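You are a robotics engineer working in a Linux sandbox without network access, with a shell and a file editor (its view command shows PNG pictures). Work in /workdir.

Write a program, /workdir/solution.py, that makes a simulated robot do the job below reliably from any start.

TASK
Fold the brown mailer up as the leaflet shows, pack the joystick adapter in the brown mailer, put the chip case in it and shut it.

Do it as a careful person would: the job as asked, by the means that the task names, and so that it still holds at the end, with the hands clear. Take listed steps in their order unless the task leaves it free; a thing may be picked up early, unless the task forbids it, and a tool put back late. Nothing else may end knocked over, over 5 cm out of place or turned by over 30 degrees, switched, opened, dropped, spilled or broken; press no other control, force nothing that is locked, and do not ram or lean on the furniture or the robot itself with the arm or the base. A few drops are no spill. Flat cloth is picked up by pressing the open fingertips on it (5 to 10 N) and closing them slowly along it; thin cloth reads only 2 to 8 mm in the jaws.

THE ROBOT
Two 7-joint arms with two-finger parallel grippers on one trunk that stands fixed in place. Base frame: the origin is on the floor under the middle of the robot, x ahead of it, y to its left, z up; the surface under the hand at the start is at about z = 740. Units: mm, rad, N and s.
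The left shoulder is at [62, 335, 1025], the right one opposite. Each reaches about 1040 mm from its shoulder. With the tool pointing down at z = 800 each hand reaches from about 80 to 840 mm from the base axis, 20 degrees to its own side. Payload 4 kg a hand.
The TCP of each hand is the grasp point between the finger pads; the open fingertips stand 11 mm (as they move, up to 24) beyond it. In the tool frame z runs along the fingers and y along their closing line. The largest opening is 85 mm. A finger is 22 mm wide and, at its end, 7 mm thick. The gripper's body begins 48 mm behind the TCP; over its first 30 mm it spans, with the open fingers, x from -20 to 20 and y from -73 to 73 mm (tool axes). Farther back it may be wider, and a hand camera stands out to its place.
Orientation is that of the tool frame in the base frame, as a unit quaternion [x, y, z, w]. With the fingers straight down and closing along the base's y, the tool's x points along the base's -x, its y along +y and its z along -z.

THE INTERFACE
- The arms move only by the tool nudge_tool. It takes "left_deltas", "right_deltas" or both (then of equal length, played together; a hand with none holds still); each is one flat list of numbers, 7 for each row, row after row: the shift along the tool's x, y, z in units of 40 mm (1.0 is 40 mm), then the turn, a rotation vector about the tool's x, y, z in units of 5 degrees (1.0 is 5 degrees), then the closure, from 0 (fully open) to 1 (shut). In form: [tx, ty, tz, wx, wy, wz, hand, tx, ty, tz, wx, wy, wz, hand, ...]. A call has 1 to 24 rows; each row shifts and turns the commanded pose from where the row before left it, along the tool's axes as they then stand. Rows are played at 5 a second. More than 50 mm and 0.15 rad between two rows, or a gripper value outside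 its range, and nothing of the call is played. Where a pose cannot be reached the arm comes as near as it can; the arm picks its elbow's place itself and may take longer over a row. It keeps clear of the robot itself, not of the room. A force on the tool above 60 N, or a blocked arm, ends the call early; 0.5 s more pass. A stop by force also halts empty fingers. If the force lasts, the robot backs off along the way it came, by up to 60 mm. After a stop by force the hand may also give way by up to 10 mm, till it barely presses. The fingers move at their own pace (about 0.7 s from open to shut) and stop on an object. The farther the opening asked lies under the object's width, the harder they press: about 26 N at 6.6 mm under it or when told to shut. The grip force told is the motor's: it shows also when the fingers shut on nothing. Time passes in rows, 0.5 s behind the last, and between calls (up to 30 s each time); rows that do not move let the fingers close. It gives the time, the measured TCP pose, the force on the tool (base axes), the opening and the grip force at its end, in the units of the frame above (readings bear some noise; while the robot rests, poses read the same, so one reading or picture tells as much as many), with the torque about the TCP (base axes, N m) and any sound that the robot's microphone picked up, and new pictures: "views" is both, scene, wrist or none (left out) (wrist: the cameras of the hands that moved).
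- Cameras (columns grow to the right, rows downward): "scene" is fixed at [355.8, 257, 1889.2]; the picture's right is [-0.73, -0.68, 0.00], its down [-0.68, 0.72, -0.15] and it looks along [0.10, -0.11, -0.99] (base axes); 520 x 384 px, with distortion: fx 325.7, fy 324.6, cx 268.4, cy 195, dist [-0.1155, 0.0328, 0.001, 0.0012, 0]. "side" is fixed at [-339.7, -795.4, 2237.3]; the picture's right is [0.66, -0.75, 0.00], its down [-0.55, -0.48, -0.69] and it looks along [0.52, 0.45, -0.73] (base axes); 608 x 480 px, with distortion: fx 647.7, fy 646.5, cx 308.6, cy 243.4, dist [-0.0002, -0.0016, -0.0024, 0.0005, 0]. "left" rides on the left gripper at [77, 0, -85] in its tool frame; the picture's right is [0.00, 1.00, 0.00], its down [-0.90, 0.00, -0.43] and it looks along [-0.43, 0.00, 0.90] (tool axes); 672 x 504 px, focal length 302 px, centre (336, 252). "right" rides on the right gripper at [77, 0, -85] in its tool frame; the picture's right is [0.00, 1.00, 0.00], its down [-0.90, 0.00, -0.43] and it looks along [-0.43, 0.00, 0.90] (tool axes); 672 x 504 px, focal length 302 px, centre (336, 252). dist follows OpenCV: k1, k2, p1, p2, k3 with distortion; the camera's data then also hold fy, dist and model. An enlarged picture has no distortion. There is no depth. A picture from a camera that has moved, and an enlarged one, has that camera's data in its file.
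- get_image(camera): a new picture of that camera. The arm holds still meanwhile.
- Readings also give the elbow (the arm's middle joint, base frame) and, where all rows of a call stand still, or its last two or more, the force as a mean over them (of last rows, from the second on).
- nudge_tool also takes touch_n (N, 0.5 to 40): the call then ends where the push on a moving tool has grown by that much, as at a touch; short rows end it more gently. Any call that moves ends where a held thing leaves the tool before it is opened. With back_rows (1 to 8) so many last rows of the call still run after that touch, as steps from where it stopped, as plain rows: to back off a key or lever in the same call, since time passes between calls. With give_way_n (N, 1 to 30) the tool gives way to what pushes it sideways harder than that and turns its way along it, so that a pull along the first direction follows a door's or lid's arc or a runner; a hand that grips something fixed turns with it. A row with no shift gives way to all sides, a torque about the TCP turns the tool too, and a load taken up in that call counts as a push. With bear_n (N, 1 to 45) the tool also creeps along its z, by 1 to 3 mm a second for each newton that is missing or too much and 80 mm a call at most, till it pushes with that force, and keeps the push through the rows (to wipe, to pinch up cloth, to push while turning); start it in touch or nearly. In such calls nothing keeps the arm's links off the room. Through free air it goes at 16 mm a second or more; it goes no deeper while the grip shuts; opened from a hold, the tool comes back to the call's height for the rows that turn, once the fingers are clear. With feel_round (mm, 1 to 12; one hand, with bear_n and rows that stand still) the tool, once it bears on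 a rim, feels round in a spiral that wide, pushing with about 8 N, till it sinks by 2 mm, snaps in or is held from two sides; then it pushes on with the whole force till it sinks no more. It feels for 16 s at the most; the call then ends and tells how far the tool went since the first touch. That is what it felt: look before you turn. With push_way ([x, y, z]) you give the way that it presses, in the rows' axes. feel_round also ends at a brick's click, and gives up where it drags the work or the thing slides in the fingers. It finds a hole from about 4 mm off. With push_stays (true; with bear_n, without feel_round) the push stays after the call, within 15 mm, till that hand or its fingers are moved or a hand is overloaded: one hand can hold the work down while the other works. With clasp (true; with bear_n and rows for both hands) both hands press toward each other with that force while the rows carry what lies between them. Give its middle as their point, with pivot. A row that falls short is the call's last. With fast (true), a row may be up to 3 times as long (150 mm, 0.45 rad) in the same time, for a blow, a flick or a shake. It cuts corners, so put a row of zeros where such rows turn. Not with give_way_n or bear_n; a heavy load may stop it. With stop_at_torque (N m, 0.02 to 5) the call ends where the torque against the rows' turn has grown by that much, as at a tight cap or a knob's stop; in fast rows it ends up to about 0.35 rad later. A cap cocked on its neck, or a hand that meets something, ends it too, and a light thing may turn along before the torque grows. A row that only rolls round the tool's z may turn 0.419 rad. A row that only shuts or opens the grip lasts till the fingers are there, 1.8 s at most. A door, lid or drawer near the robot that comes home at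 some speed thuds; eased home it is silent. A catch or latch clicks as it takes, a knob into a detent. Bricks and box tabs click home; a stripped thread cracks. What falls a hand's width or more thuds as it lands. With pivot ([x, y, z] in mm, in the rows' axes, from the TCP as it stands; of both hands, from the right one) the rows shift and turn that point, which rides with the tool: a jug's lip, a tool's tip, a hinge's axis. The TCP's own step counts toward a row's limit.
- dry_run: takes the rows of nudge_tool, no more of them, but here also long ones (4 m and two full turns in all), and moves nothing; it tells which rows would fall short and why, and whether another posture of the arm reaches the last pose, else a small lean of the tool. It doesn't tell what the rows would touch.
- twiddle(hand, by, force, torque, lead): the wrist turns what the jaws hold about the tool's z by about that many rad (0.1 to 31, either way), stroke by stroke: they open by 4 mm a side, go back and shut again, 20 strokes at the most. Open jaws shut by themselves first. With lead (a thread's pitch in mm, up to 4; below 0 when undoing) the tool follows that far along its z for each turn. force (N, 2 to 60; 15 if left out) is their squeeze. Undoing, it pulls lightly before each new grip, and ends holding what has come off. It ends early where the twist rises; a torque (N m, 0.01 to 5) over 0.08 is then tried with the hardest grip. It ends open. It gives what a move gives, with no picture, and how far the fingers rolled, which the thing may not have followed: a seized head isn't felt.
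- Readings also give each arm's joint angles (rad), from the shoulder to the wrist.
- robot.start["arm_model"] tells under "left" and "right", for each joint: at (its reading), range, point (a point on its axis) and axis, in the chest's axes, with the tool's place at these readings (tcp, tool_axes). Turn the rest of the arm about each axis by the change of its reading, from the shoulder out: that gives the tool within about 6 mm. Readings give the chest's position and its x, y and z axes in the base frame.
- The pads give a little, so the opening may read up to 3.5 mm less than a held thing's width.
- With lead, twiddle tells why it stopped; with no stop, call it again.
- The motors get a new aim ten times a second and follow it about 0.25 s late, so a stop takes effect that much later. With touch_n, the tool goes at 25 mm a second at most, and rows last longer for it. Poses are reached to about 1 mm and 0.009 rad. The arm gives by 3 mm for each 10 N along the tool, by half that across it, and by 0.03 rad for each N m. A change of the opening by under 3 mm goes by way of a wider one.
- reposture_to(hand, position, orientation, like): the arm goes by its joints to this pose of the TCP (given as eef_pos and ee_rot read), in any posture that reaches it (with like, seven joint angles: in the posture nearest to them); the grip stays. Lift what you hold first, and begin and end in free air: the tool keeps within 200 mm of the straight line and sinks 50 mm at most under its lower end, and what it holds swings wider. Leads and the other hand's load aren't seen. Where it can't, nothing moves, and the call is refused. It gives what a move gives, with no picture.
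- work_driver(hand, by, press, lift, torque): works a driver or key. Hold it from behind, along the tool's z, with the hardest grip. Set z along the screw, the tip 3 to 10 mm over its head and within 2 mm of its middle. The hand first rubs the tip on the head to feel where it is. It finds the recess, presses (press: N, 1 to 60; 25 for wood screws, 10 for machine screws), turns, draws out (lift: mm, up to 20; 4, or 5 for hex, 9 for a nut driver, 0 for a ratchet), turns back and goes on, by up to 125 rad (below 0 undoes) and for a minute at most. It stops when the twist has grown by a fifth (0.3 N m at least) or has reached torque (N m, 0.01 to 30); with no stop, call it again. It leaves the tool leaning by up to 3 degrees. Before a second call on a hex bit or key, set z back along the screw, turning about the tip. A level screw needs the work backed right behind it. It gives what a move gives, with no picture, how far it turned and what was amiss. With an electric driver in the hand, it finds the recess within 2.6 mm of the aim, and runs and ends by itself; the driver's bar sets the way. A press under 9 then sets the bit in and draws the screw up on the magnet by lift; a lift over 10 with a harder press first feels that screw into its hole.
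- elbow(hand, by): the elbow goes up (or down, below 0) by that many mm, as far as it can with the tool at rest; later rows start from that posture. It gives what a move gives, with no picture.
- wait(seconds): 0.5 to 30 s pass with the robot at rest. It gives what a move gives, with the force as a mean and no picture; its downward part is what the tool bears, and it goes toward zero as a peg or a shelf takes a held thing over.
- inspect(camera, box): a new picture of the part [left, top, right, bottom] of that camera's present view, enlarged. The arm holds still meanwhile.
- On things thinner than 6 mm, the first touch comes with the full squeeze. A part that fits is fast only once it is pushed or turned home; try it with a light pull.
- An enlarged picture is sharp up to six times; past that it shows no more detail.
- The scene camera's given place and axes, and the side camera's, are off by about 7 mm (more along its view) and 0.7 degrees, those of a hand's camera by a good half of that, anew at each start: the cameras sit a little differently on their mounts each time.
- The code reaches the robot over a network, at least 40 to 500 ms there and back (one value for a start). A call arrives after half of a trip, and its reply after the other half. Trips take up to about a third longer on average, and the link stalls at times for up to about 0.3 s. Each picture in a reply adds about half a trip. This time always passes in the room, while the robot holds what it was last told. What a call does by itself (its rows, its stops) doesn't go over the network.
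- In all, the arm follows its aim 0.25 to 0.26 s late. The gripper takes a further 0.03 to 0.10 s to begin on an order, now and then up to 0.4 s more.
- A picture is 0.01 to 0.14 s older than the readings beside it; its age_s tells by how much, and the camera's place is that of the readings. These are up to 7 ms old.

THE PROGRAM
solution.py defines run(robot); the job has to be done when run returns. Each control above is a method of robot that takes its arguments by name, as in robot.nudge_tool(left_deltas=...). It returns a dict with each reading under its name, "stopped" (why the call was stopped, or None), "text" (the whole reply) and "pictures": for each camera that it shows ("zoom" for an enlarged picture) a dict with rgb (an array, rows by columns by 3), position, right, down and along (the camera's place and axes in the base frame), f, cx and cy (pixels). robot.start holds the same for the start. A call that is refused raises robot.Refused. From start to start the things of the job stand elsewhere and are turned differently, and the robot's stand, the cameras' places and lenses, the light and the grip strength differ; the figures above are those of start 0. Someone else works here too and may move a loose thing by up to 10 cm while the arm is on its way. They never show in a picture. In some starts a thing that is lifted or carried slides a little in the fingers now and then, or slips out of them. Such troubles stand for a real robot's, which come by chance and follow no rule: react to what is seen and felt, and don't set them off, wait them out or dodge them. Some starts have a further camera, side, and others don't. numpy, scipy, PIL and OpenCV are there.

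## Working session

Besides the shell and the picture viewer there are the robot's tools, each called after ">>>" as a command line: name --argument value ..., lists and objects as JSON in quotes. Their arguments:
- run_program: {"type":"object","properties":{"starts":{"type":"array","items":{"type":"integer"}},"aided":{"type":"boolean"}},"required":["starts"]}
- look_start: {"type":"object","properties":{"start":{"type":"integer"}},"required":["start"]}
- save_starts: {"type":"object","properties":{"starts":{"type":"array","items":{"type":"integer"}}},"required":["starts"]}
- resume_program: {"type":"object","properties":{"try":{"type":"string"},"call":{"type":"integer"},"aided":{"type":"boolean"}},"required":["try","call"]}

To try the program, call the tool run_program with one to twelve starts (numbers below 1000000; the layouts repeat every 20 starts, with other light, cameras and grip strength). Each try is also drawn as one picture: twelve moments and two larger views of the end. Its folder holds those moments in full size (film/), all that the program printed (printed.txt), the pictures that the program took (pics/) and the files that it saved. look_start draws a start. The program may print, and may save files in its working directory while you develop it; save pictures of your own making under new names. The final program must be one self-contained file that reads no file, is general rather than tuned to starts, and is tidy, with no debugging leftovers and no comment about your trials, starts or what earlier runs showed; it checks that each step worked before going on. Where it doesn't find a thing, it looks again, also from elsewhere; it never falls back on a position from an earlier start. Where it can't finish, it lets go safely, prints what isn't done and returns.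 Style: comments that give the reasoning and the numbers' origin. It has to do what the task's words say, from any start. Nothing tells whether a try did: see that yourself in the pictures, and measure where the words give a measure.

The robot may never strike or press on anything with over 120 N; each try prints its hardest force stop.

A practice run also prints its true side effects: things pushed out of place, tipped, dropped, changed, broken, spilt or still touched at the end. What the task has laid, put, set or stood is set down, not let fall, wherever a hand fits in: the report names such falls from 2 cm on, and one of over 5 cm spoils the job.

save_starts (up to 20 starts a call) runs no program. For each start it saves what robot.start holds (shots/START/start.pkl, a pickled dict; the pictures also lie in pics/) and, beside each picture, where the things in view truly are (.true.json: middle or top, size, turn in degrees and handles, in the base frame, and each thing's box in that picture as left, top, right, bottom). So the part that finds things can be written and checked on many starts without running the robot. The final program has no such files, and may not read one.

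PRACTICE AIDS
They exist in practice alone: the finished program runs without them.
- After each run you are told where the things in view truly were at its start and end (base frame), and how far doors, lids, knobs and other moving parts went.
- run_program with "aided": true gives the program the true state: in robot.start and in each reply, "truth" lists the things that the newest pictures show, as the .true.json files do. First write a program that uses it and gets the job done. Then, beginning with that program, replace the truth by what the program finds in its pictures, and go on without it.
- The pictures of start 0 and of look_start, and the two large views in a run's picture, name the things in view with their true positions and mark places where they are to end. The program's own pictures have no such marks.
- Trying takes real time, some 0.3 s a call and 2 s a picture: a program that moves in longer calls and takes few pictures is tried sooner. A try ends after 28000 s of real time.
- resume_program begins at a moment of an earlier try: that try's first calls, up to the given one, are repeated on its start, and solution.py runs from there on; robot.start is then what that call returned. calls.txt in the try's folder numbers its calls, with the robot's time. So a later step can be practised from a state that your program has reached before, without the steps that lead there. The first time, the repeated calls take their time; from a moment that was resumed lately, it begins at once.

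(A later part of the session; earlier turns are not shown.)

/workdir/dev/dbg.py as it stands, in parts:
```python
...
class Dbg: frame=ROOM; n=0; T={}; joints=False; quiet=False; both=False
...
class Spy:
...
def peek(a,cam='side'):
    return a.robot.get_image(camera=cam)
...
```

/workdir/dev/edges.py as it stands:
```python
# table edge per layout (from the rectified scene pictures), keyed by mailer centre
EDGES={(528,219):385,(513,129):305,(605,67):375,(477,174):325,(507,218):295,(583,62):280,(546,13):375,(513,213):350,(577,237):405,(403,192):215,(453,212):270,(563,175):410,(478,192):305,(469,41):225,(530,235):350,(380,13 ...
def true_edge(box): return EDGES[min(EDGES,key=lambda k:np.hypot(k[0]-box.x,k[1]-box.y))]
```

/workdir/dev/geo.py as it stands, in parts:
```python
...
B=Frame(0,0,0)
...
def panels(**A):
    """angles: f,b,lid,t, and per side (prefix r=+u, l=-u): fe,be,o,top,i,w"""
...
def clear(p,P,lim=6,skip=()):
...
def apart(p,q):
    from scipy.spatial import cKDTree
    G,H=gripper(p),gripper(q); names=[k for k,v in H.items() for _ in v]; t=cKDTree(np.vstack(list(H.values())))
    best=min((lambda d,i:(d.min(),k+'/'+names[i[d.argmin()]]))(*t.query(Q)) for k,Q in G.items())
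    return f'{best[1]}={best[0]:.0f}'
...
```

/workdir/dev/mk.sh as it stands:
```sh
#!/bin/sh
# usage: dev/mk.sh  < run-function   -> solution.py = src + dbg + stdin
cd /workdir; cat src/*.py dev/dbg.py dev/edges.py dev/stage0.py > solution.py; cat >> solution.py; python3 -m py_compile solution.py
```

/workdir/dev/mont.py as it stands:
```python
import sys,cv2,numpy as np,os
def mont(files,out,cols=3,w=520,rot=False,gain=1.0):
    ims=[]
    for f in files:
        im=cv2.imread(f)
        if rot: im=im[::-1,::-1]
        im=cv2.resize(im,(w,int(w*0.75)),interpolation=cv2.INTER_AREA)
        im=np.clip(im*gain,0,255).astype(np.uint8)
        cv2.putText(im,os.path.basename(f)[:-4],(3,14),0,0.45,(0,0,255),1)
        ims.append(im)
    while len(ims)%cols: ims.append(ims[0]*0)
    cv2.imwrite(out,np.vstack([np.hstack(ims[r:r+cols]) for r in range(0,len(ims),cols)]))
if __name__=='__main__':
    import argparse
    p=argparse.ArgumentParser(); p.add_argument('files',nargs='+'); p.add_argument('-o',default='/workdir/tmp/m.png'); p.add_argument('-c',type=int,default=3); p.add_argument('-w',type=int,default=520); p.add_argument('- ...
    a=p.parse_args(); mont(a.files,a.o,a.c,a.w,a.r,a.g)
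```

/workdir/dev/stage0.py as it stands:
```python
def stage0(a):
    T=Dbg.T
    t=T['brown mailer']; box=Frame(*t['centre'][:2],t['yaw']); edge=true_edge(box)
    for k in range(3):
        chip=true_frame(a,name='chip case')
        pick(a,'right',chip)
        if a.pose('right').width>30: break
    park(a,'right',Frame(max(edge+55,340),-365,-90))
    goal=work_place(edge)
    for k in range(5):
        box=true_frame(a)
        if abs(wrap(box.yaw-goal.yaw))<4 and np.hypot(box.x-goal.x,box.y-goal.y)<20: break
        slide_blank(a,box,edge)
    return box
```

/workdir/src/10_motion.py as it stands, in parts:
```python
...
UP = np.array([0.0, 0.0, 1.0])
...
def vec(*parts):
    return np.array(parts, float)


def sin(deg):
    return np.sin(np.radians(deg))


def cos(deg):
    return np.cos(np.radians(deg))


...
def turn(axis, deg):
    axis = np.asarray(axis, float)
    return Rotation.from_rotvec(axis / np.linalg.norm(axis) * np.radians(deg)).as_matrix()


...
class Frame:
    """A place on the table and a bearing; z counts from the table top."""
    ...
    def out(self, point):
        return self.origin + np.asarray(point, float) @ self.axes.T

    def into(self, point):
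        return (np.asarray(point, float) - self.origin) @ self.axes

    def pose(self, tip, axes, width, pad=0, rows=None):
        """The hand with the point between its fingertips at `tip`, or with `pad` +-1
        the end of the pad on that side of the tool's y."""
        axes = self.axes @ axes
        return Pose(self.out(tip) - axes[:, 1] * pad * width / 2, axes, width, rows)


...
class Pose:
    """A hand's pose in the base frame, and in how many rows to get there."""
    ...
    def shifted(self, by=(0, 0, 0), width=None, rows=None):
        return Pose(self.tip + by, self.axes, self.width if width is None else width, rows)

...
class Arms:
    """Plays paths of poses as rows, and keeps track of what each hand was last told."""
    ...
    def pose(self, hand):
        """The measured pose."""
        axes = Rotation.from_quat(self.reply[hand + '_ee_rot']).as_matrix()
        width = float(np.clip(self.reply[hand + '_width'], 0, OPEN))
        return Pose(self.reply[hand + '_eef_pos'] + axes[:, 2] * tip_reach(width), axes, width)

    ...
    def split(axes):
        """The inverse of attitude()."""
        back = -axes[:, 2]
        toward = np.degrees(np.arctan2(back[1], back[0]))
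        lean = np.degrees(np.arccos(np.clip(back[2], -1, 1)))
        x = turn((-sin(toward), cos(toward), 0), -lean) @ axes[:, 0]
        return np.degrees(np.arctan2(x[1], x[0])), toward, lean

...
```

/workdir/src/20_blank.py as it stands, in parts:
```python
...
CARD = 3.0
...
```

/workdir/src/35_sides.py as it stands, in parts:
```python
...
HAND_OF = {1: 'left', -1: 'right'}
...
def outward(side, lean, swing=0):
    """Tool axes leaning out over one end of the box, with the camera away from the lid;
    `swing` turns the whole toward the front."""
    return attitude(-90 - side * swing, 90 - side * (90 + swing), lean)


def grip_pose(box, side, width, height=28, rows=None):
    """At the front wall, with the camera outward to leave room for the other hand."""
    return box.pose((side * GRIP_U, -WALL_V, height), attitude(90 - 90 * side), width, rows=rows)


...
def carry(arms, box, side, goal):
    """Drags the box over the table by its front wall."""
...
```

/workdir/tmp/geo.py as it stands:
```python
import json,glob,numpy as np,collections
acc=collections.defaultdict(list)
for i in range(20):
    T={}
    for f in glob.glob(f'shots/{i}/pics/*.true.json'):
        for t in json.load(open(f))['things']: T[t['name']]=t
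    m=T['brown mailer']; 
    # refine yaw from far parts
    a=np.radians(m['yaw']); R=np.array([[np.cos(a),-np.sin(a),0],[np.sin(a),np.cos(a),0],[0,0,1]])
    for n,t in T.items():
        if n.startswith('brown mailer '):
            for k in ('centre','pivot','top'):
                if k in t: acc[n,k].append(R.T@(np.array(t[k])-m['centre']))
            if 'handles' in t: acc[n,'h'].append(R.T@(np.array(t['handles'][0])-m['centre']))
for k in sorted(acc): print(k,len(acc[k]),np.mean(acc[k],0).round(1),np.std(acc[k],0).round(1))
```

>>> resume_program --try "032_start16" --call 57 --aided true

```text
start 16: the program ran to its end; ended at 191 s after 14 calls; force stops 0; side effects: mailer front is still touched; picture: runs/034_start16/film.png
truly, at the start (base frame, mm): brown mailer middle [478.0, 65.0, 741.0], turned -79.0 degrees; joystick adapter middle [417.0, 369.0, 748.0], turned 88.0 degrees; brown mailer inside top [482.0, 66.0, 743.0], turned -79.0 degrees; chip case middle [435.0, -211.0, 748.0], turned 39.0 degrees; brown mailer right wall top middle [508.0, -90.0, 741.0], turned to 0.0 degrees (shut 90.0, open 0.0); brown mailer right inner wall middle [514.0, -123.0, 741.0], turned to 0.0 degrees (shut 90.0, open 0.0); brown mailer right outer wall middle [501.0, -57.0, 741.0], turned to -0.0 degrees (shut 90.0, open 0.0); brown mailer right back ear middle [584.0, -32.0, 741.0], turned to 0.0 degrees (shut 90.0, open 0.0); brown mailer left inner wall middle [442.0, 253.0, 741.0], turned to 0.0 degrees (shut 90.0, open 0.0); brown mailer right front ear middle [415.0, -64.0, 741.0], turned to -0.0 degrees (shut 90.0, open 0.0); brown mailer left back ear middle [540.0, 194.0, 741.0], turned to 0.0 degrees (shut 90.0, open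 0.0); brown mailer left wall top middle [448.0, 220.0, 741.0], turned to 0.0 degrees (shut 90.0, open 0.0); brown mailer left lid wing middle [628.0, 200.0, 741.0], turned to 0.0 degrees (shut 90.0, open 0.0); brown mailer left outer wall middle [455.0, 187.0, 741.0], turned to -0.0 degrees (shut 90.0, open 0.0); brown mailer right lid wing middle [668.0, -5.0, 741.0], turned to 0.0 degrees (shut 90.0, open 0.0); brown mailer back wall middle [564.0, 81.0, 741.0], turned to -0.0 degrees (shut 90.0, open 0.0)
truly, at the end (base frame, mm): brown mailer middle [480.0, -60.0, 742.0], turned 90.0 degrees; joystick adapter middle [417.0, 369.0, 748.0], turned 88.0 degrees; brown mailer inside top [476.0, -60.0, 744.0], turned 90.0 degrees; chip case middle [369.0, -366.0, 748.0], turned 90.0 degrees; brown mailer front wall middle [537.0, -60.0, 773.0], turned to 89.0 degrees (shut 90.0, open 0.0); brown mailer left front ear middle [550.0, -172.0, 772.0], turned to -31.1 degrees (shut 90.0, open 0.0); brown mailer right inner wall middle [481.0, 131.0, 742.0], turned to 0.0 degrees (shut 90.0, open 0.0); brown mailer right wall top middle [481.0, 97.0, 742.0], turned to 0.1 degrees (shut 90.0, open 0.0); brown mailer right outer wall middle [481.0, 64.0, 742.0], turned to 0.1 degrees (shut 90.0, open 0.0); brown mailer right front ear middle [512.0, 31.0, 772.0], turned to 87.2 degrees (shut 90.0, open 0.0); brown mailer left outer wall middle [480.0, -184.0, 742.0], turned to 0.2 degrees (shut 90.0, open 0.0); brown mailer right back ear middle [441.0, 30.0, 776.0], turned to 88.2 degrees (shut 90.0, open 0.0); brown mailer back wall middle [417.0, -60.0, 771.0], turned to 76.7 degrees (shut 90.0, open 0.0); brown mailer left wall top middle [480.0, -218.0, 742.0], turned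 to 0.1 degrees (shut 90.0, open 0.0); brown mailer left back ear middle [407.0, -173.0, 767.0], turned to -23.0 degrees (shut 90.0, open 0.0); brown mailer right lid wing middle [388.0, 44.0, 852.0], turned to 0.5 degrees (shut 90.0, open 0.0)
truly, parts that move: brown mailer right wall top turns from 90 (shut) to 0 (open) degrees: 0 at the start, 0 to 0.1 on the way, 0.1 at the end; brown mailer right inner wall turns from 90 (shut) to 0 (open) degrees: 0 at the start, 0 to 0 on the way, 0 at the end; brown mailer right outer wall turns from 90 (shut) to 0 (open) degrees: -0 at the start, -0 to 0.1 on the way, 0.1 at the end; brown mailer right back ear turns from 90 (shut) to 0 (open) degrees: 0 at the start, -26.1 to 162.3 on the way, 88.2 at the end; brown mailer left inner wall turns from 90 (shut) to 0 (open) degrees: 0 at the start, 0 to 0 on the way, -0 at the end; brown mailer right front ear turns from 90 (shut) to 0 (open) degrees: -0 at the start, -31.1 to 163.4 on the way, 87.2 at the end; brown mailer left back ear turns from 90 (shut) to 0 (open) degrees: 0 at the start, -26.1 to 0 on the way, -23 at the end; brown mailer left wall top turns from 90 (shut) to 0 (open) degrees: 0 at the start, 0 to 0.1 on the way, 0.1 at the end
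#1 pic    T  M[490. -10.   1.] y-180.0 t0 bw=83 fw=92 l=-8 lbe=-26 lfe=-31 rbe=-26 rfe=-31
#2 158s l [  10.7 -219.   129.9] d[ 0.7  1.  -0.1] e0 F[ 0.3  0.4 -0.2] w0.0 ey257 0.40 0.51 0.55 1.87 -0.74 1.00 0.55  
#2 158s r [  5.5 -11.4  81.2] d[ 3.   1.6 -3.3] e1 F[ 0.3 -0.8  0.1] w0.0 ey-117 1.03 0.64 0.06 2.02 1.42 0.51 -0.70  
#3 161s r [-45.2 -57.5  80.6] d[-0.2 -1.   0.6] e0 F[-0.  -0.4  1. ] w34.1 ey-152 0.58 0.89 -0.18 1.15 0.15 1.11 -0.76  
#4 164s r [-44.1 -56.1  27.2] d[ 0.9  0.4 -0.8] e0 F[0.  0.1 0.2] w2.8 ey-144 0.59 0.96 -0.16 1.19 0.16 1.01 -0.78  
    T  M[ 1. -0.  2.] y0.0 t0 bw=83 fw=90 l=-8 lbe=-26 lfe=-31 rbe=-26 rfe=-31
#5 168s r [-44.9 -56.9  28.3] d[ 0.1 -0.4  0.3] e0 F[ 0.  -0.3 -0.5] w2.8 ey-180 0.56 0.80 0.20 1.54 -0.20 0.82 -1.84  
    T  M[-1. -0.  2.] y0.0 t1 bw=82 fw=89 l=-8 lbe=-26 lfe=-31 rfe=-31
#6 170s l [167.2 105.   43.6] d[ 2.3 -0.9 -0.4] e0 F[-0.7 -0.2 -0.4] w0.0 ey342 -0.02 0.75 0.03 2.30 -1.44 0.81 1.44  
#7 173s l [128.9  38.1  13.6] d[-0.3  0.7 -0.4] e0 F[-0.4  1.7  0.8] w0.0 ey315 0.06 0.87 0.00 2.07 -1.42 0.79 1.28  
    T  M[-1. -1.  2.] y0.0 t1 bw=84 fw=89 lbe=-26 lfe=-31 rbe=40 rfe=-31
#8 177s l [54.3 38.6 20.2] d[0.2 0.  0.2] e0 F[ 0.1 -0.6  0.3] w0.0 ey298 0.10 1.00 -0.08 1.85 -1.28 0.94 1.21  
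    T  M[-1. -0.  2.] y0.0 t1 bw=77 fw=89 l=-8 lfe=-31 rbe=162 rfe=-31
#9 180s l [174.9  23.1  45.4] d[ 0.2  0.1 -0.5] e1 F[0.4 0.1 0.1] w0.0 ey349 -0.05 0.84 0.05 1.98 -1.19 0.97 1.20  
    T  M[-1. -0.  2.] y0.0 t1 bw=77 fw=89 lbe=-24 lfe=-31 rbe=88 rfe=-31
#10 181s l [ 158.3 -102.7   59.1] d[-1.3  0.4 -0.9] e0 F[ 0.6 -0.2 -0.2] w0.0 ey277 0.19 0.85 0.19 1.57 -0.97 0.98 0.61  
#11 184s l [126.8 -42.7  30.7] d[ 1.8 -1.   0.7] e0 F[ 0.6 -1.9 -0.8] w0.0 ey264 0.24 0.81 0.13 1.79 -1.10 0.79 0.75  
    T  M[-1. -0.  2.] y0.0 t1 bw=77 fw=89 lbe=-23 lfe=-31 rbe=88 rfe=37
#12 188s l [ 57.6 -34.3  29.8] d[-1.1  0.2 -0.2] e0 F[0.  0.6 0.2] w0.0 ey225 0.36 0.83 0.10 1.77 -1.17 0.72 0.67  
    T  M[ 0. -1.  2.] y0.0 t1 bw=77 fw=89 lbe=-23 lfe=-31 rbe=88 rfe=163
#13 190s l [174.4 -28.1  60.8] d[ 0.  -0.3  0.8] e0 F[ 0.4 -0.2  1.1] w0.0 ey292 0.15 0.73 0.15 1.85 -1.04 0.87 0.78  
    T  M[0. 0. 2.] y0.0 t1 bw=77 fw=89 lbe=-23 lfe=-31 rbe=88 rfe=87
#14 pic    T  M[0. 0. 2.] y0.0 t1 bw=77 fw=89 lbe=-23 lfe=-31 rbe=88 rfe=87
```

```bash
cd /workdir; tail -2 runs/034_start16/calls.txt; cat >> src/35_sides.py <<'E'


def right_back_wall(arms, box, side):
    """Folding its ears leaves the back wall leaning out; a push on the lid's wing stands it up."""
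    hand = HAND_OF[side]

    def at(u, v):
        return box.pose((side * u, v, 128), outward(side, 45), 0)

    arms.move({hand: [at(175, 0), at(175, 130), at(108, 130), at(108, 95), at(108, 68).shifted(rows=4),
                      at(108, 68).shifted(rows=2), at(108, 85), at(175, 85)]}, views='wrist')


def roll_side(arms, box, side):
    """Raises one end of the blank and rolls it over the ears till its tabs lock."""
    hand, holder = HAND_OF[side], HAND_OF[-side]
    foot, top = vec(93.3, CARD / 2), vec(88, 62.5)       # hinges, as (distance from the middle, height)

    def at(point, lean, width, finger=1, rows=None):
        """The outer (finger 1) or inner (-1) pad's end at `point`."""
        axes = outward(side, lean)
        return box.pose((side * point[0], 0, point[1]), axes, width, finger * side * np.sign(axes[0, 1]), rows)

    def on(hinge, angle, radius):
        return hinge + radius * vec(cos(angle), sin(angle)) + CARD / 2 * vec(sin(angle), -cos(angle))

    # The holder tips the blank about its far end, so that a finger fits under the near one.
    grip = grip_pose(box, -side, 0)
    tip, pivot = turn(box.axes[:, 1], -3 * side), box.out((-side * 219, 0, 0))
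    tipped = Pose(pivot + tip @ (grip.tip - pivot), tip @ grip.axes, 0, 3)
    arms.move({hand: arms.transit(hand, at((236, 25), 45, 50), 50), holder: [tipped]}, views='wrist')
    arms.move({hand: [at((236, 8), 45, 50, rows=2), at((206, 8), 45, 50, rows=3), at(on(foot, 12, 106), 45, 50, rows=2)]}, views='wrist')
    up = [at(on(foot, a, 106), 45, np.interp(a, (50, 70), (50, 30))) for a in range(20, 91, 10)]
    over = [at(on(top, a, 44), np.interp(a, (120, 200), (45, 25)), 30) for a in range(105, 201, 12)]
    arms.move({hand: up, holder: [grip.shifted(rows=3)]}, views='wrist')
    arms.move({hand: over + over[-1:]}, views='wrist')
    arms.move({hand: over[-2:3:-1] + [at((75, 112), 45, 30), at((120, 118), 48, 30), at((160, 125), 48, 30)]}, views='wrist')
    # Now the inner finger does the pushing, and the outer one follows to prop the outer wall.
    close = [at(p, 48, 60, -1) for p in ((165, 100), (150, 92), (125, 98), (100, 102), (75, 100))]
    for angle, radius, height in ((140, 45, 48), (160, 45, 44), (180, 45, 40), (195, 44, 35), (210, 43, 30),
                                  (225, 42, 27), (240, 40, 25), (252, 39, 24)):
        outer = vec(95.5, height)
        span = on(top, angle, radius) - outer
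        close.append(at(outer, np.degrees(np.arctan2(span[1], -span[0])), np.linalg.norm(span), rows=2))
    arms.move({hand: close[:8]}, step=15, views='wrist')
    arms.move({hand: close[8:]}, views='wrist')
    shut = at((90, 24), 0, 0, 0)
    arms.move({hand: [shut, shut.shifted(rows=4)]}, views='wrist')
    arms.move({hand: [shut.shifted(width=30), shut.shifted(width=30, rows=2), shut.shifted(70 * UP, 30, 3)]}, views='wrist')
E
cat > tmp/c1.py <<'E'
exec(open('dev/geo.py').read())
class A:
    def __init__(s): s.P=[]
    def transit(s,h,g,*a): return [g]
    def move(s,p,**k): s.P.append(p['left'])
a=A(); roll_side(a,B,1); hold=grip_pose(B,-1,3)
base=dict(b=88,f=90,lid=-7,t=8,be=88,fe=88)
for i,seg in enumerate(a.P):
    for p in seg[::2]:
        t=B.into(p.tip); print(i,t,f'w{p.width:.0f} L{Arms.split(p.axes)[2]:.0f}',clear(p,panels(**base),lim=8,skip=('ro','rtop','ri')),'|',apart(p,hold))
E
python3 tmp/c1.py
```

```text
70 190.3 s nudge_tool
71 190.6 s get_image
0 [218.3  -0.   42.7] w50 L45  | back+/bbox=198
1 [218.3  -0.   25.7] w50 L45 back-:table=2 pad-:table=3 | back+/bbox=204
1 [179.6  -0.   39.7] w50 L45  | back+/bbox=163
2 [175.7  -0.   54. ] w50 L45  | back+/bbox=154
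2 [157.8  -0.   86.2] w50 L45  | back+/bbox=130
2 [133.5  -0.  106.7] w40 L45  | back+/bbox=108
2 [102.6  -0.  116.2] w30 L45  | pad+/bbox=82
3 [ 67.5  -0.  116. ] w30 L45  | pad+/bbox=50
3 [ 50.5  -0.  107.8] w30 L43  | back+/bbox=37
3 [37.5 -0.  92.8] w30 L37  | knuck+/bbox=30
3 [31.2 -0.  74. ] w30 L31  | knuck+/bbox=23
3 [31.  -0.  64.1] w30 L28  | knuck+/bbox=22
4 [31.2 -0.  74. ] w30 L31  | knuck+/bbox=23
4 [37.5 -0.  92.8] w30 L37  | knuck+/bbox=30
4 [110.   -0.  129.1] w30 L48  | pad+/bbox=90
5 [185.1   0.   77.7] w60 L48  | back+/bbox=155
5 [145.1   0.   75.7] w60 L48  | back+/bbox=117
5 [95.1  0.  77.7] w60 L48  | back+/bbox=70
5 [70.9 -0.  61.7] w61 L36 pad-:rfe=2 pad-:rbe=2 | knuck+/bbox=46
6 [70.3 -0.  43.8] w53 L19 pad-:rfe=2 pad-:rbe=2 | knuck+/bbox=34
6 [76.4 -0.  30.4] w39 L10 pad-:rfe=2 pad-:rbe=2 | knuck+/bbox=29
6 [85.  -0.  24.9] w21 L5 pad-:rfe=2 pad-:rbe=2 | knuck+/bbox=31
7 [90.  0. 24.] w0 L0 pad-:rfe=-1 pad-:rbe=-1 pad+:rfe=0 pad+:rbe=0 back-:rbe=4 back-:rfe=4 back+:rfe=8 back+:rbe=8 | knuck+/bbox=35
8 [90.  0. 24.] w30 L0  | knuck+/bbox=30
8 [90.  0. 94.] w30 L0  | knuck+/bbox=30
```

```bash
cd /workdir; sh dev/mk.sh <<'E'
def run(robot):
    a=Arms(Spy(robot)); Dbg.both=True
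    box=Dbg.frame=Frame(480,-60,90); a.aim['right'].width=0
    right_back_wall(a,box,1)
    box=carry(a,box,-1,Frame(480,-110,90))
    roll_side(a,box,1)
    peek(a)
E
```

```text
(no output)
```

>>> resume_program --try "034_start16" --call 70 --aided true

```text
start 16: the program ran to its end; ended at 220 s after 12 calls; force stops 0; side effects: mailer front is still touched; picture: runs/035_start16/film.png
truly, at the start (base frame, mm): brown mailer middle [478.0, 65.0, 741.0], turned -79.0 degrees; joystick adapter middle [417.0, 369.0, 748.0], turned 88.0 degrees; brown mailer inside top [482.0, 66.0, 743.0], turned -79.0 degrees; chip case middle [435.0, -211.0, 748.0], turned 39.0 degrees; brown mailer right wall top middle [508.0, -90.0, 741.0], turned to 0.0 degrees (shut 90.0, open 0.0); brown mailer right inner wall middle [514.0, -123.0, 741.0], turned to 0.0 degrees (shut 90.0, open 0.0); brown mailer right outer wall middle [501.0, -57.0, 741.0], turned to -0.0 degrees (shut 90.0, open 0.0); brown mailer right back ear middle [584.0, -32.0, 741.0], turned to 0.0 degrees (shut 90.0, open 0.0); brown mailer left inner wall middle [442.0, 253.0, 741.0], turned to 0.0 degrees (shut 90.0, open 0.0); brown mailer right front ear middle [415.0, -64.0, 741.0], turned to -0.0 degrees (shut 90.0, open 0.0); brown mailer left back ear middle [540.0, 194.0, 741.0], turned to 0.0 degrees (shut 90.0, open 0.0); brown mailer left wall top middle [448.0, 220.0, 741.0], turned to 0.0 degrees (shut 90.0, open 0.0); brown mailer left lid wing middle [628.0, 200.0, 741.0], turned to 0.0 degrees (shut 90.0, open 0.0); brown mailer left outer wall middle [455.0, 187.0, 741.0], turned to -0.0 degrees (shut 90.0, open 0.0); brown mailer right lid wing middle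 [668.0, -5.0, 741.0], turned to 0.0 degrees (shut 90.0, open 0.0); brown mailer back wall middle [564.0, 81.0, 741.0], turned to -0.0 degrees (shut 90.0, open 0.0)
truly, at the end (base frame, mm): brown mailer middle [480.0, -110.0, 742.0], turned 90.0 degrees; joystick adapter middle [417.0, 369.0, 748.0], turned 88.0 degrees; brown mailer inside top [475.0, -110.0, 744.0], turned 90.0 degrees; chip case middle [369.0, -366.0, 748.0], turned 90.0 degrees; brown mailer front wall middle [536.0, -110.0, 773.0], turned to 89.3 degrees (shut 90.0, open 0.0); brown mailer right inner wall middle [479.0, -6.0, 810.0], turned to 45.4 degrees (shut 90.0, open 0.0); brown mailer right lid wing middle [412.0, -5.0, 858.0], turned to 1.4 degrees (shut 90.0, open 0.0); brown mailer left front ear middle [549.0, -221.0, 772.0], turned to -31.1 degrees (shut 90.0, open 0.0); brown mailer right wall top middle [479.0, 21.0, 793.0], turned to 55.3 degrees (shut 90.0, open 0.0); brown mailer right front ear middle [511.0, -18.0, 772.0], turned to 86.8 degrees (shut 90.0, open 0.0); brown mailer right back ear middle [446.0, -19.0, 772.0], turned to 88.5 degrees (shut 90.0, open 0.0); brown mailer right outer wall middle [479.0, 3.0, 766.0], turned to 50.5 degrees (shut 90.0, open 0.0); brown mailer left outer wall middle [479.0, -234.0, 742.0], turned to 0.7 degrees (shut 90.0, open 0.0); brown mailer lid middle [411.0, -110.0, 857.0], turned to -4.4 degrees (shut 90.0, open 0.0); brown mailer back wall middle [421.0, -110.0, 772.0], turned to 86.8 degrees (shut 90.0, open 0.0); brown mailer left wall top middle [479.0, -267.0, 743.0], turned to 0.2 degrees (shut 90.0, open 0.0)
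truly, parts that move: brown mailer right wall top turns from 90 (shut) to 0 (open) degrees: 0 at the start, 0 to 97.5 on the way, 55.3 at the end; brown mailer right inner wall turns from 90 (shut) to 0 (open) degrees: 0 at the start, 0 to 64.6 on the way, 45.4 at the end; brown mailer right outer wall turns from 90 (shut) to 0 (open) degrees: -0 at the start, -0 to 90.1 on the way, 50.5 at the end; brown mailer right back ear turns from 90 (shut) to 0 (open) degrees: 0 at the start, -26.1 to 163.4 on the way, 88.5 at the end; brown mailer left inner wall turns from 90 (shut) to 0 (open) degrees: 0 at the start, 0 to 0 on the way, -0 at the end; brown mailer right front ear turns from 90 (shut) to 0 (open) degrees: -0 at the start, -31.1 to 162.6 on the way, 86.8 at the end; brown mailer left back ear turns from 90 (shut) to 0 (open) degrees: 0 at the start, -26.1 to 0 on the way, -23.4 at the end; brown mailer left wall top turns from 90 (shut) to 0 (open) degrees: 0 at the start, 0 to 0.2 on the way, 0.2 at the end
 l=-3 lbe=-23 lfe=-31 rW=2 rbe=89 rfe=87
#2 195s r [-45.2 -55.8  28.2] d[-0.2  0.7  0.2] e0 F[1.  0.2 0.3] w2.9 ey-203   
      holder [224.7  84.7 128.3] [-0.2  0.5  0.6]
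    T  M[-1.  1.  2.] y0.0 t1 bw=90 fw=89 l=-4 lbe=-23 lfe=-31 rW=2 rbe=89 rfe=87
#3 197s l [218.7  -1.2  41.8] d[ 0.3 -1.2 -0.9] e0 F[ 0.4  0.1 -0.2] w50.0 ey326   
#3 197s r [-47.1 -57.4  36.9] d[-0.4 -0.9 -0.2] e0 F[ 0.  -0.2  0.1] w2.9 ey-218   
    T  M[-1. -1. 10.] y0.0 t5 bw=89 fw=86 l=-4 lbe=-23 lfe=-31 low=2 rbe=89 rfe=87
#4 199s l [179.3   0.7  39.6] d[-0.4  0.7 -0.1] e0 F[ 1.2 -0.6 -0.6] w50.2 ey306   
      holder [-46.8 -57.   36.5] [-0.6 -0.8  0.1]
    T  M[-1. -0. 10.] y0.0 t4 bw=88 fw=87 lbe=-23 lfe=-31 low=2 rW=2 rbe=89 rfe=87 riw=3 row=6 rwt=4
#5 202s l [ 84.4   0.2 119. ] d[0.2 0.2 0.9] e0 F[0.4 0.1 0.6] w30.5 ey260   
#5 202s r [-44.6 -56.1  27.2] d[ 0.4  0.4 -0.8] e0 F[-0.6 -0.2  0.3] w2.9 ey-197   
    T  M[1. 0. 2.] y0.0 t0 bw=88 fw=90 l=-4 lfe=-31 rW=2 rbe=89 rfe=89 riw=6 row=84 rwt=7
#6 204s l [30.9 -0.3 64.2] d[-0.2 -0.3  0.1] e0 F[-0.7  1.1  1.3] w30.5 ey156   
      holder [-44.4 -55.7  26.9] [ 0.7  0.  -1.7]
    T  M[1. 1. 2.] y0.0 t0 bw=88 fw=90 l=-4 lfe=-31 rW=2 rbe=90 rfe=90 riw=11 row=90 rwt=93
#7 207s l [150.2  -0.3 135.9] d[ 0.3 -0.3 -0.3] e0 F[-0.3  0.9  0.5] w30.5 ey305   
      holder [-44.6 -56.   27.8] [ 0.2 -0.5  0.5]
    T  M[0. 0. 2.] y0.0 t1 bw=88 fw=90 l=-4 lbe=-23 lfe=-31 rW=2 rfe=87 riw=2 row=47 rwt=47
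#8 212s l [68.2  0.3 51.6] d[-1.1  0.3 -0.4] e0 F[-0.2  0.3  0.5] w57.9 ey164   
      holder [-44.5 -56.   27.5] [-0.3 -0.7 -1. ]
    T  M[0. 0. 2.] y0.0 t0 bw=88 fw=90 l=-4 lfe=-31 rW=2 rbe=90 rfe=90 riw=7 row=90 rwt=84
#9 215s l [84.8  1.  24.6] d[-0.2  1.  -0.3] e1 F[-0.6 -1.  -0.4] w22.1 ey72  stopped in row 10 (left hand): the held thing left the tool; the comma 
      holder [-44.1 -56.1  28.1] [ 1.2  0.5 -0.1]
    T  M[1. 0. 2.] y0.0 t1 bw=88 fw=90 l=-4 lfe=-31 rW=2 rbe=89 rfe=89 riw=63 row=89 rwt=98
#10 217s l [86.5  0.2 26.1] d[-3.5  0.2  2.1] e1 F[-3.1  1.3  2. ] w22.1 ey60   
      holder [-42.9 -56.6  28.3] [ 2.8 -1.  -0.4]
    T  M[2. 0. 3.] y0.0 t1 bw=88 fw=90 l=-4 lfe=-31 rW=1 rbe=89 rfe=89 riw=64 row=89 rwt=97
#11 219s l [90.  -0.  94.7] d[ 0.  -0.   0.7] e0 F[ 0.5  0.  -0.8] w30.3 ey77   
      holder [-44.7 -56.   28.1] [-0.4  0.7 -0.9]
    T  M[0. 0. 2.] y0.0 t1 bw=87 fw=89 l=-4 lfe=-31 rW=1 rbe=88 rfe=87 riw=45 row=50 rwt=55
#12 pic    T  M[0. 0. 2.] y0.0 t1 bw=87 fw=89 l=-4 lfe=-31 rW=1 rbe=88 rfe=87 riw=45 row=50 rwt=55
```

```bash
cd /workdir; tail -5 runs/035_start16/calls.txt; python3 dev/mont.py $(ls runs/035_start16/pics/*left.png | tail -6) -c 3 -w 500
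```

```text
78 211.5 s nudge_tool
79 215.0 s nudge_tool
80 216.8 s nudge_tool
81 219.4 s nudge_tool
82 219.6 s get_image
```

View /workdir/tmp/m.png

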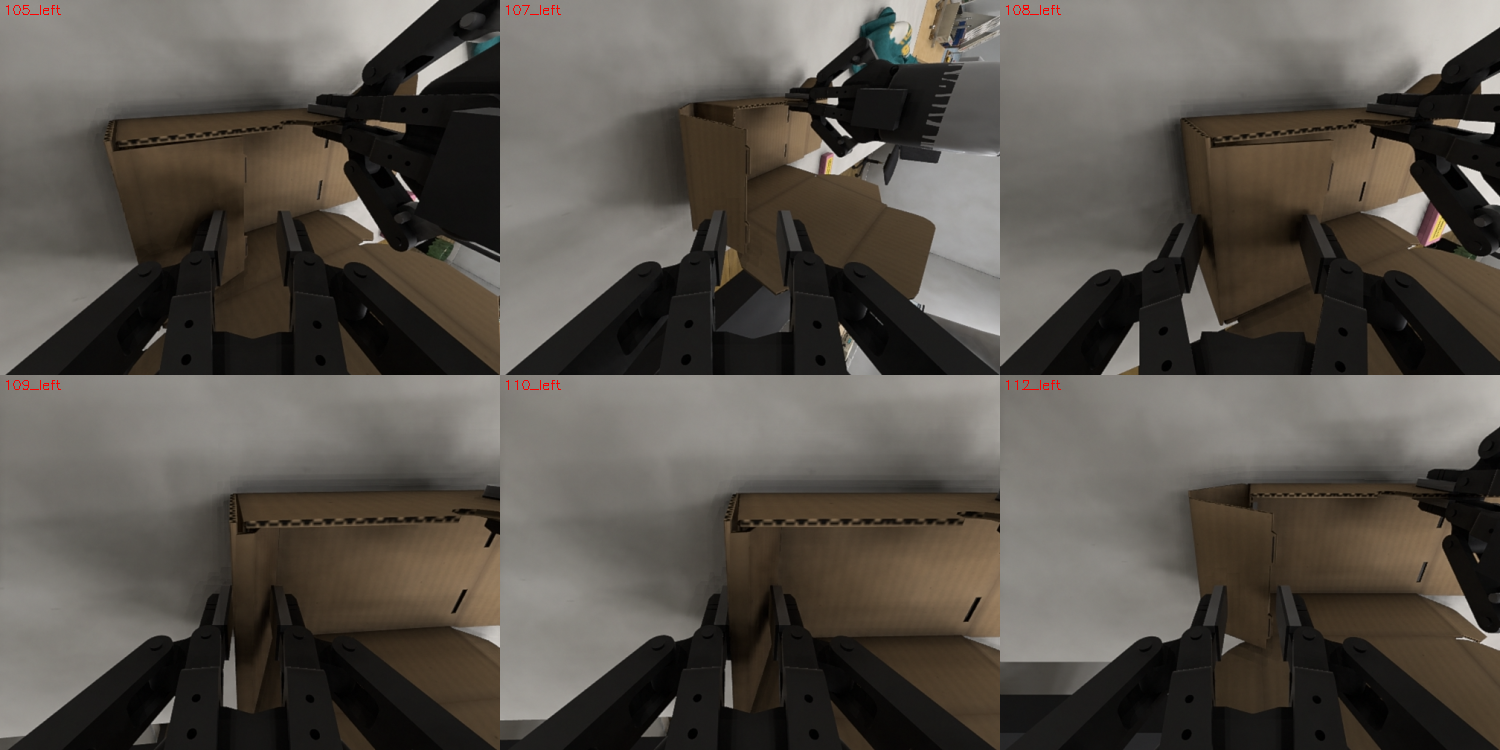

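```bash
cd /workdir; sh dev/mk.sh <<'E'
def run(robot):
    a=Arms(Spy(robot)); Dbg.both=False
    print(robot.start['stopped'], robot.start['left_grip_force'])
    box=Dbg.frame=Frame(480,-110,90); a.aim['right'].width=0
    def at(u,z,lean,w,rows=None): return box.pose((u,0,z),outward(1,lean),w,0,rows)
    def go(*p):
        a.move({'left':list(p)},views='wrist'); print('   grip',a.reply['left_grip_force'],[l for l in a.reply['text'].split('\n') if 'sound' in l.lower() or 'click' in l.lower()])
    go(at(85,24,3,0,1),at(85,24,3,0,5))
    go(at(86,28,3,0,3),at(86,28,3,0,3))
    go(at(86,26,-8,0,3),at(86,26,-8,0,3))
    go(at(86,26,12,0,4),at(86,26,12,0,3))
    print(a.reply['text'][:1200])
E
```

```text
(no output)
```

>>> resume_program --try "035_start16" --call 79 --aided true

```text
start 16: the program ran to its end; ended at 222 s after 4 calls; force stops 0; side effects: mailer front is still touched; mailer right side is still touched; mailer right inner is still touched; picture: runs/036_start16/film.png
truly, at the start (base frame, mm): brown mailer middle [478.0, 65.0, 741.0], turned -79.0 degrees; joystick adapter middle [417.0, 369.0, 748.0], turned 88.0 degrees; brown mailer inside top [482.0, 66.0, 743.0], turned -79.0 degrees; chip case middle [435.0, -211.0, 748.0], turned 39.0 degrees; brown mailer right wall top middle [508.0, -90.0, 741.0], turned to 0.0 degrees (shut 90.0, open 0.0); brown mailer right inner wall middle [514.0, -123.0, 741.0], turned to 0.0 degrees (shut 90.0, open 0.0); brown mailer right outer wall middle [501.0, -57.0, 741.0], turned to -0.0 degrees (shut 90.0, open 0.0); brown mailer right back ear middle [584.0, -32.0, 741.0], turned to 0.0 degrees (shut 90.0, open 0.0); brown mailer left inner wall middle [442.0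, 253.0, 741.0], turned to 0.0 degrees (shut 90.0, open 0.0); brown mailer right front ear middle [415.0, -64.0, 741.0], turned to -0.0 degrees (shut 90.0, open 0.0); brown mailer left back ear middle [540.0, 194.0, 741.0], turned to 0.0 degrees (shut 90.0, open 0.0); brown mailer left wall top middle [448.0, 220.0, 741.0], turned to 0.0 degrees (shut 90.0, open 0.0); brown mailer left lid wing middle [628.0, 200.0, 741.0], turned to 0.0 degrees (shut 90.0, open 0.0); brown mailer left outer wall middle [455.0, 187.0, 741.0], turned to -0.0 degrees (shut 90.0, open 0.0); brown mailer right lid wing middle [668.0, -5.0, 741.0], turned to 0.0 degrees (shut 90.0, open 0.0); brown mailer back wall middle [564.0, 81.0, 741.0], turned to -0.0 degrees (shut 90.0, open 0.0)
truly, at the end (base frame, mm): brown mailer middle [480.0, -111.0, 744.0], turned 90.0 degrees; joystick adapter middle [417.0, 369.0, 748.0], turned 88.0 degrees; brown mailer inside top [476.0, -111.0, 746.0], turned 90.0 degrees; chip case middle [369.0, -366.0, 748.0], turned 90.0 degrees; brown mailer right wall top middle [481.0, -18.0, 804.0], turned to 67.1 degrees (shut 90.0, open 0.0); brown mailer right inner wall middle [481.0, -25.0, 775.0], turned to 107.5 degrees (shut 90.0, open 0.0); brown mailer right outer wall middle [481.0, -16.0, 772.0], turned to 89.6 degrees (shut 90.0, open 0.0); brown mailer right front ear middle [512.0, -20.0, 771.0], turned to 89.5 degrees (shut 90.0, open 0.0); brown mailer right back ear middle [448.0, -20.0, 772.0], turned to 89.5 degrees (shut 90.0, open 0.0); brown mailer front wall middle [537.0, -110.0, 774.0], turned to 90.1 degrees (shut 90.0, open 0.0); brown mailer left front ear middle [550.0, -221.0, 777.0], turned to -31.1 degrees (shut 90.0, open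 0.0); brown mailer right lid wing middle [416.0, -3.0, 857.0], turned to 1.4 degrees (shut 90.0, open 0.0); brown mailer left outer wall middle [480.0, -235.0, 748.0], turned to 0.8 degrees (shut 90.0, open 0.0); brown mailer back wall middle [423.0, -110.0, 775.0], turned to 87.7 degrees (shut 90.0, open 0.0); brown mailer lid middle [415.0, -107.0, 860.0], turned to -4.0 degrees (shut 90.0, open 0.0); brown mailer left wall top middle [480.0, -268.0, 750.0], turned to 0.3 degrees (shut 90.0, open 0.0)
truly, parts that move: brown mailer right wall top turns from 90 (shut) to 0 (open) degrees: 0 at the start, 0 to 98.7 on the way, 67.1 at the end; brown mailer right inner wall turns from 90 (shut) to 0 (open) degrees: 0 at the start, 0 to 107.5 on the way, 107.5 at the end; brown mailer right outer wall turns from 90 (shut) to 0 (open) degrees: -0 at the start, -0 to 90.6 on the way, 89.6 at the end; brown mailer right back ear turns from 90 (shut) to 0 (open) degrees: 0 at the start, 0 to 93.8 on the way, 89.5 at the end; brown mailer left inner wall turns from 90 (shut) to 0 (open) degrees: 0 at the start, 0 to 0 on the way, -0 at the end; brown mailer right front ear turns from 90 (shut) to 0 (open) degrees: -0 at the start, -0 to 94.4 on the way, 89.5 at the end; brown mailer left back ear turns from 90 (shut) to 0 (open) degrees: 0 at the start, -23.4 to 0 on the way, -23.4 at the end; brown mailer left wall top turns from 90 (shut) to 0 (open) degrees: 0 at the start, 0 to 0.3 on the way, 0.3 at the end
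None 5.7
#1 216s l [84.3 -0.7 27.7] d[-0.7 -0.7  3.7] e1 F[0.6 1.7 7.6] w21.0 ey68   
    T  M[0. 0. 2.] y0.0 t0 bw=88 fw=90 l=-4 lfe=-31 rW=2 rbe=89 rfe=90 riw=62 row=89 rwt=98
   grip 39.1 []
#2 218s l [86.  -0.1 28.2] d[-0.  -0.1  0.2] e0 F[-1.1 -0.2  2.9] w21.0 ey71   
    T  M[1. 0. 2.] y0.0 t0 bw=88 fw=90 l=-4 lfe=-31 rW=1 rbe=89 rfe=90 riw=63 row=89 rwt=98
   grip 37.3 []
#3 220s l [84.8 -1.  31.1] d[-1.2 -1.   5.1] e4 F[ 3.4  2.  10.1] w21.9 ey35   
    T  M[0. 0. 2.] y0.0 t1 bw=88 fw=90 l=-4 lfe=-31 rW=1 rbe=94 rfe=94 riw=71 row=91 rwt=91
   grip 42.3 []
#4 222s l [88.4 -0.9 30.8] d[ 2.4 -0.9  4.8] e2 F[ 0.8  1.  12.1] w13.1 ey98   
    T  M[-1. -0.  4.] y0.0 t2 bw=88 fw=90 l=-4 lfe=-31 rW=1 rbe=90 rfe=90 riw=108 row=90 rwt=67
   grip 44.7 []
time_s: 221.9
left_eef_pos: [480.7, -17.5, 794.7]
left_ee_rot: [0.996, -0.001, 0.004, 0.084]
left_ft_force: [0.0, 0.7, 12.2]
left_mean force: [-0.96, 0.8, 12.07]
left_moment: [1.3, 0.04, 0.03]
left_width: 13.1
left_grip_force: 44.7
left_joint angles: [0.888, 0.806, 0.456, 1.611, -0.67, 0.792, -0.093]
left_elbow: [259.3, 97.8, 1315.9]
right_eef_pos: [536.9, -154.1, 795.1]
right_ee_rot: [-0.706, 0.708, -0.008, -0.007]
right_ft_force: [-0.8, -1.6, 4.8]
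right_mean force: [-0.66, -0.85, 4.04]
right_moment: [-0.73, 0.06, -0.02]
right_width: 2.9
right_grip_force: 39.9
right_joint angles: [0.501, 0.766, 0.222, 1.611, -0.187, 0.791, -1.777]
right_elbow: [318.3, -191.3, 1327.6]
left joints allow a turn about the tool's z of: [4.538, -3.316]
chest position: [-0.4, 0.0, 1024.8]
chest axes: [[1.0, 0.0, 0.0003], [0.0, 1.0, 0.0], [-0.0003, 0.0, 1.0]]
```

```bash
cd /workdir; sh dev/mk.sh <<'E'
def run(robot):
    a=Arms(Spy(robot)); Dbg.both=False
    box=Dbg.frame=Frame(480,-110,90); a.aim['right'].width=0
    def at(u,z,lean,w,rows=None): return box.pose((u,0,z),outward(1,lean),w,0,rows)
    def go(*p):
        a.move({'left':list(p)},views='wrist'); print('   grip',a.reply['left_grip_force'],a.reply['left_moment'],[l for l in a.reply['text'].split('\n') if 'sound' in l.lower() or 'click' in l.lower()],[k for k in a.reply if k not in robot.start])
    go(at(84,27,-4,24,2),at(84,27,-4,24,2))
    go(at(84,27,-4,0,1),at(84,27,-4,0,3))
    go(at(87,30,2,0,3),at(87,30,2,0,2))
    go(at(89,31,8,0,3),at(89,31,8,0,2))
    go(at(90,30,0,0,4),at(90,30,0,0,2))
    go(at(90,30,0,30,1),at(90,30,0,30,3))
E
```

```text
(no output)
```

>>> resume_program --try "035_start16" --call 79 --aided true

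```text
start 16: the program ran to its end; ended at 225 s after 6 calls; force stops 0; side effects: mailer front is still touched; mailer right inner is still touched; picture: runs/037_start16/film.png
truly, at the start (base frame, mm): brown mailer middle [478.0, 65.0, 741.0], turned -79.0 degrees; joystick adapter middle [417.0, 369.0, 748.0], turned 88.0 degrees; brown mailer inside top [482.0, 66.0, 743.0], turned -79.0 degrees; chip case middle [435.0, -211.0, 748.0], turned 39.0 degrees; brown mailer right wall top middle [508.0, -90.0, 741.0], turned to 0.0 degrees (shut 90.0, open 0.0); brown mailer right inner wall middle [514.0, -123.0, 741.0], turned to 0.0 degrees (shut 90.0, open 0.0); brown mailer right outer wall middle [501.0, -57.0, 741.0], turned to -0.0 degrees (shut 90.0, open 0.0); brown mailer right back ear middle [584.0, -32.0, 741.0], turned to 0.0 degrees (shut 90.0, open 0.0); brown mailer left inner wall middle [442.0, 253.0, 741.0], turned to 0.0 degrees (shut 90.0, open 0.0); brown mailer right front ear middle [415.0, -64.0, 741.0], turned to -0.0 degrees (shut 90.0, open 0.0); brown mailer left back ear middle [540.0, 194.0, 741.0], turned to 0.0 degrees (shut 90.0, open 0.0); brown mailer left wall top middle [448.0, 220.0, 741.0], turned to 0.0 degrees (shut 90.0, open 0.0); brown mailer left lid wing middle [628.0, 200.0, 741.0], turned to 0.0 degrees (shut 90.0, open 0.0); brown mailer left outer wall middle [455.0, 187.0, 741.0], turned to -0.0 degrees (shut 90.0, open 0.0); brown mailer right lid wing middle [668.0, -5.0, 741.0], turned to 0.0 degrees (shut 90.0, open 0.0); brown mailer back wall middle [564.0, 81.0, 741.0], turned to -0.0 degrees (shut 90.0, open 0.0)
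truly, at the end (base frame, mm): brown mailer middle [479.0, -110.0, 742.0], turned 90.0 degrees; joystick adapter middle [417.0, 369.0, 748.0], turned 88.0 degrees; brown mailer inside top [475.0, -110.0, 744.0], turned 90.0 degrees; chip case middle [369.0, -366.0, 748.0], turned 90.0 degrees; brown mailer right wall top middle [480.0, -17.0, 804.0], turned to 66.7 degrees (shut 90.0, open 0.0); brown mailer right inner wall middle [480.0, -33.0, 778.0], turned to 90.4 degrees (shut 90.0, open 0.0); brown mailer right outer wall middle [480.0, -15.0, 772.0], turned to 88.1 degrees (shut 90.0, open 0.0); brown mailer right front ear middle [511.0, -19.0, 771.0], turned to 89.4 degrees (shut 90.0, open 0.0); brown mailer front wall middle [536.0, -110.0, 772.0], turned to 89.8 degrees (shut 90.0, open 0.0); brown mailer left front ear middle [549.0, -221.0, 772.0], turned to -31.1 degrees (shut 90.0, open 0.0); brown mailer right lid wing middle [414.0, -4.0, 858.0], turned to 1.4 degrees (shut 90.0, open 0.0); brown mailer back wall middle [421.0, -109.0, 773.0], turned to 87.1 degrees (shut 90.0, open 0.0); brown mailer left outer wall middle [479.0, -234.0, 743.0], turned to 0.7 degrees (shut 90.0, open 0.0); brown mailer lid middle [413.0, -109.0, 857.0], turned to -4.2 degrees (shut 90.0, open 0.0); brown mailer left wall top middle [479.0, -267.0, 744.0], turned to 0.3 degrees (shut 90.0, open 0.0); brown mailer left back ear middle [411.0, -222.0, 771.0], turned to -23.4 degrees (shut 90.0, open 0.0)
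truly, parts that move: brown mailer right wall top turns from 90 (shut) to 0 (open) degrees: 0 at the start, 0 to 98.7 on the way, 66.7 at the end; brown mailer right inner wall turns from 90 (shut) to 0 (open) degrees: 0 at the start, 0 to 115.9 on the way, 90.4 at the end; brown mailer right outer wall turns from 90 (shut) to 0 (open) degrees: -0 at the start, -0 to 90.4 on the way, 88.1 at the end; brown mailer right back ear turns from 90 (shut) to 0 (open) degrees: 0 at the start, 0 to 90 on the way, 89.3 at the end; brown mailer left inner wall turns from 90 (shut) to 0 (open) degrees: 0 at the start, 0 to 0 on the way, 0 at the end; brown mailer right front ear turns from 90 (shut) to 0 (open) degrees: -0 at the start, -0 to 90 on the way, 89.4 at the end; brown mailer left back ear turns from 90 (shut) to 0 (open) degrees: 0 at the start, -23.4 to 0 on the way, -23.4 at the end; brown mailer left wall top turns from 90 (shut) to 0 (open) degrees: 0 at the start, 0 to 0.3 on the way, 0.3 at the end
#1 216s l [85.1  0.5 26.8] d[ 1.1  0.5 -0.2] e0 F[0.4 0.5 1.6] w25.0 ey39   
    T  M[0. 0. 2.] y0.0 t0 bw=88 fw=90 l=-4 lfe=-31 rW=2 rbe=90 rfe=90 riw=61 row=90 rwt=98
   grip 1.8 [-0.1, -0.01, 0.02] [] ['left_mean force', 'right_mean force']
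#2 218s l [85.7 -0.7 29.2] d[ 1.7 -0.7  2.2] e2 F[6.2 2.3 5.8] w9.7 ey47   
    T  M[-4. -1.  2.] y0.0 t0 bw=87 fw=90 l=-4 lfe=-31 rW=1 rbe=90 rfe=90 riw=110 row=90 rwt=70
   grip 45.1 [-1.01, 0.19, -0.17] [] ['left_mean force', 'right_mean force']
#3 219s l [88.5  0.1 28.7] d[ 1.5  0.1 -1.3] e1 F[ 2.6  0.5 -0.2] w9.3 ey60   
    T  M[-2. -0.  2.] y0.0 t0 bw=87 fw=90 l=-4 lfe=-31 rW=1 rbe=90 rfe=90 riw=113 row=90 rwt=67
   grip 44.2 [0.47, -0.03, -0.03] [] ['left_mean force', 'right_mean force']
#4 221s l [90.2  0.2 28.8] d[ 1.2  0.2 -2.2] e3 F[-1.1  0.3 -2.1] w10.8 ey82   
    T  M[0. 0. 4.] y0.0 t2 bw=87 fw=90 l=-4 lfe=-31 rW=1 rbe=90 rfe=90 riw=116 row=90 rwt=62
   grip 45.1 [1.36, 0.05, -0.07] [] ['left_mean force', 'right_mean force']
#5 223s l [90.1  0.2 29.3] d[ 0.1  0.2 -0.7] e1 F[ 1.8  0.3 -3. ] w9.1 ey63   
    T  M[0. 0. 4.] y0.0 t1 bw=87 fw=90 l=-4 lfe=-31 rW=1 rbe=90 rfe=90 riw=114 row=90 rwt=66
   grip 44.3 [0.58, 0.08, -0.05] [] ['left_mean force', 'right_mean force']
#6 225s l [88.5  0.1 31.5] d[-1.5  0.1  1.5] e3 F[-1.3 -0.6  0.1] w30.2 ey69   
    T  M[-0.  1.  2.] y0.0 t0 bw=87 fw=90 l=-4 lfe=-31 rW=1 rbe=89 rfe=89 riw=90 row=88 rwt=67
   grip 0.5 [-0.06, 0.01, 0.01] [] ['left_mean force', 'right_mean force']
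```

```bash
cd /workdir; sh dev/mk.sh <<'E'
def run(robot):
    a=Arms(Spy(robot)); Dbg.both=False
    box=Dbg.frame=Frame(480,-110,90); a.aim['right'].width=0
    def at(u,z,lean,w,rows=None): return box.pose((u,0,z),outward(1,lean),w,0,rows)
    def go(*p):
        a.move({'left':list(p)},views='wrist'); print('   grip',a.reply['left_grip_force'],a.reply['left_moment'],[l for l in a.reply['text'].split('\n') if 'sound' in l.lower() or 'click' in l.lower()],[k for k in a.reply if k not in robot.start and 'mean' not in k])
    go(at(85,33,-3,24,2),at(85,33,-3,24,2))
    go(at(85,33,-3,0,1),at(85,33,-3,0,3))
    go(at(90,33,0,0,3),at(90,33,0,0,2))
    go(at(90,33,0,7.5,1),at(90,33,0,7.5,3))
    go(at(90,23,0,7.5,5),at(90,23,0,7.5,2))
    go(at(90,13,0,7.5,5),at(90,13,0,7.5,2))
    go(at(90,20,0,30,1),at(90,20,0,30,3))
E
```

```text
(no output)
```

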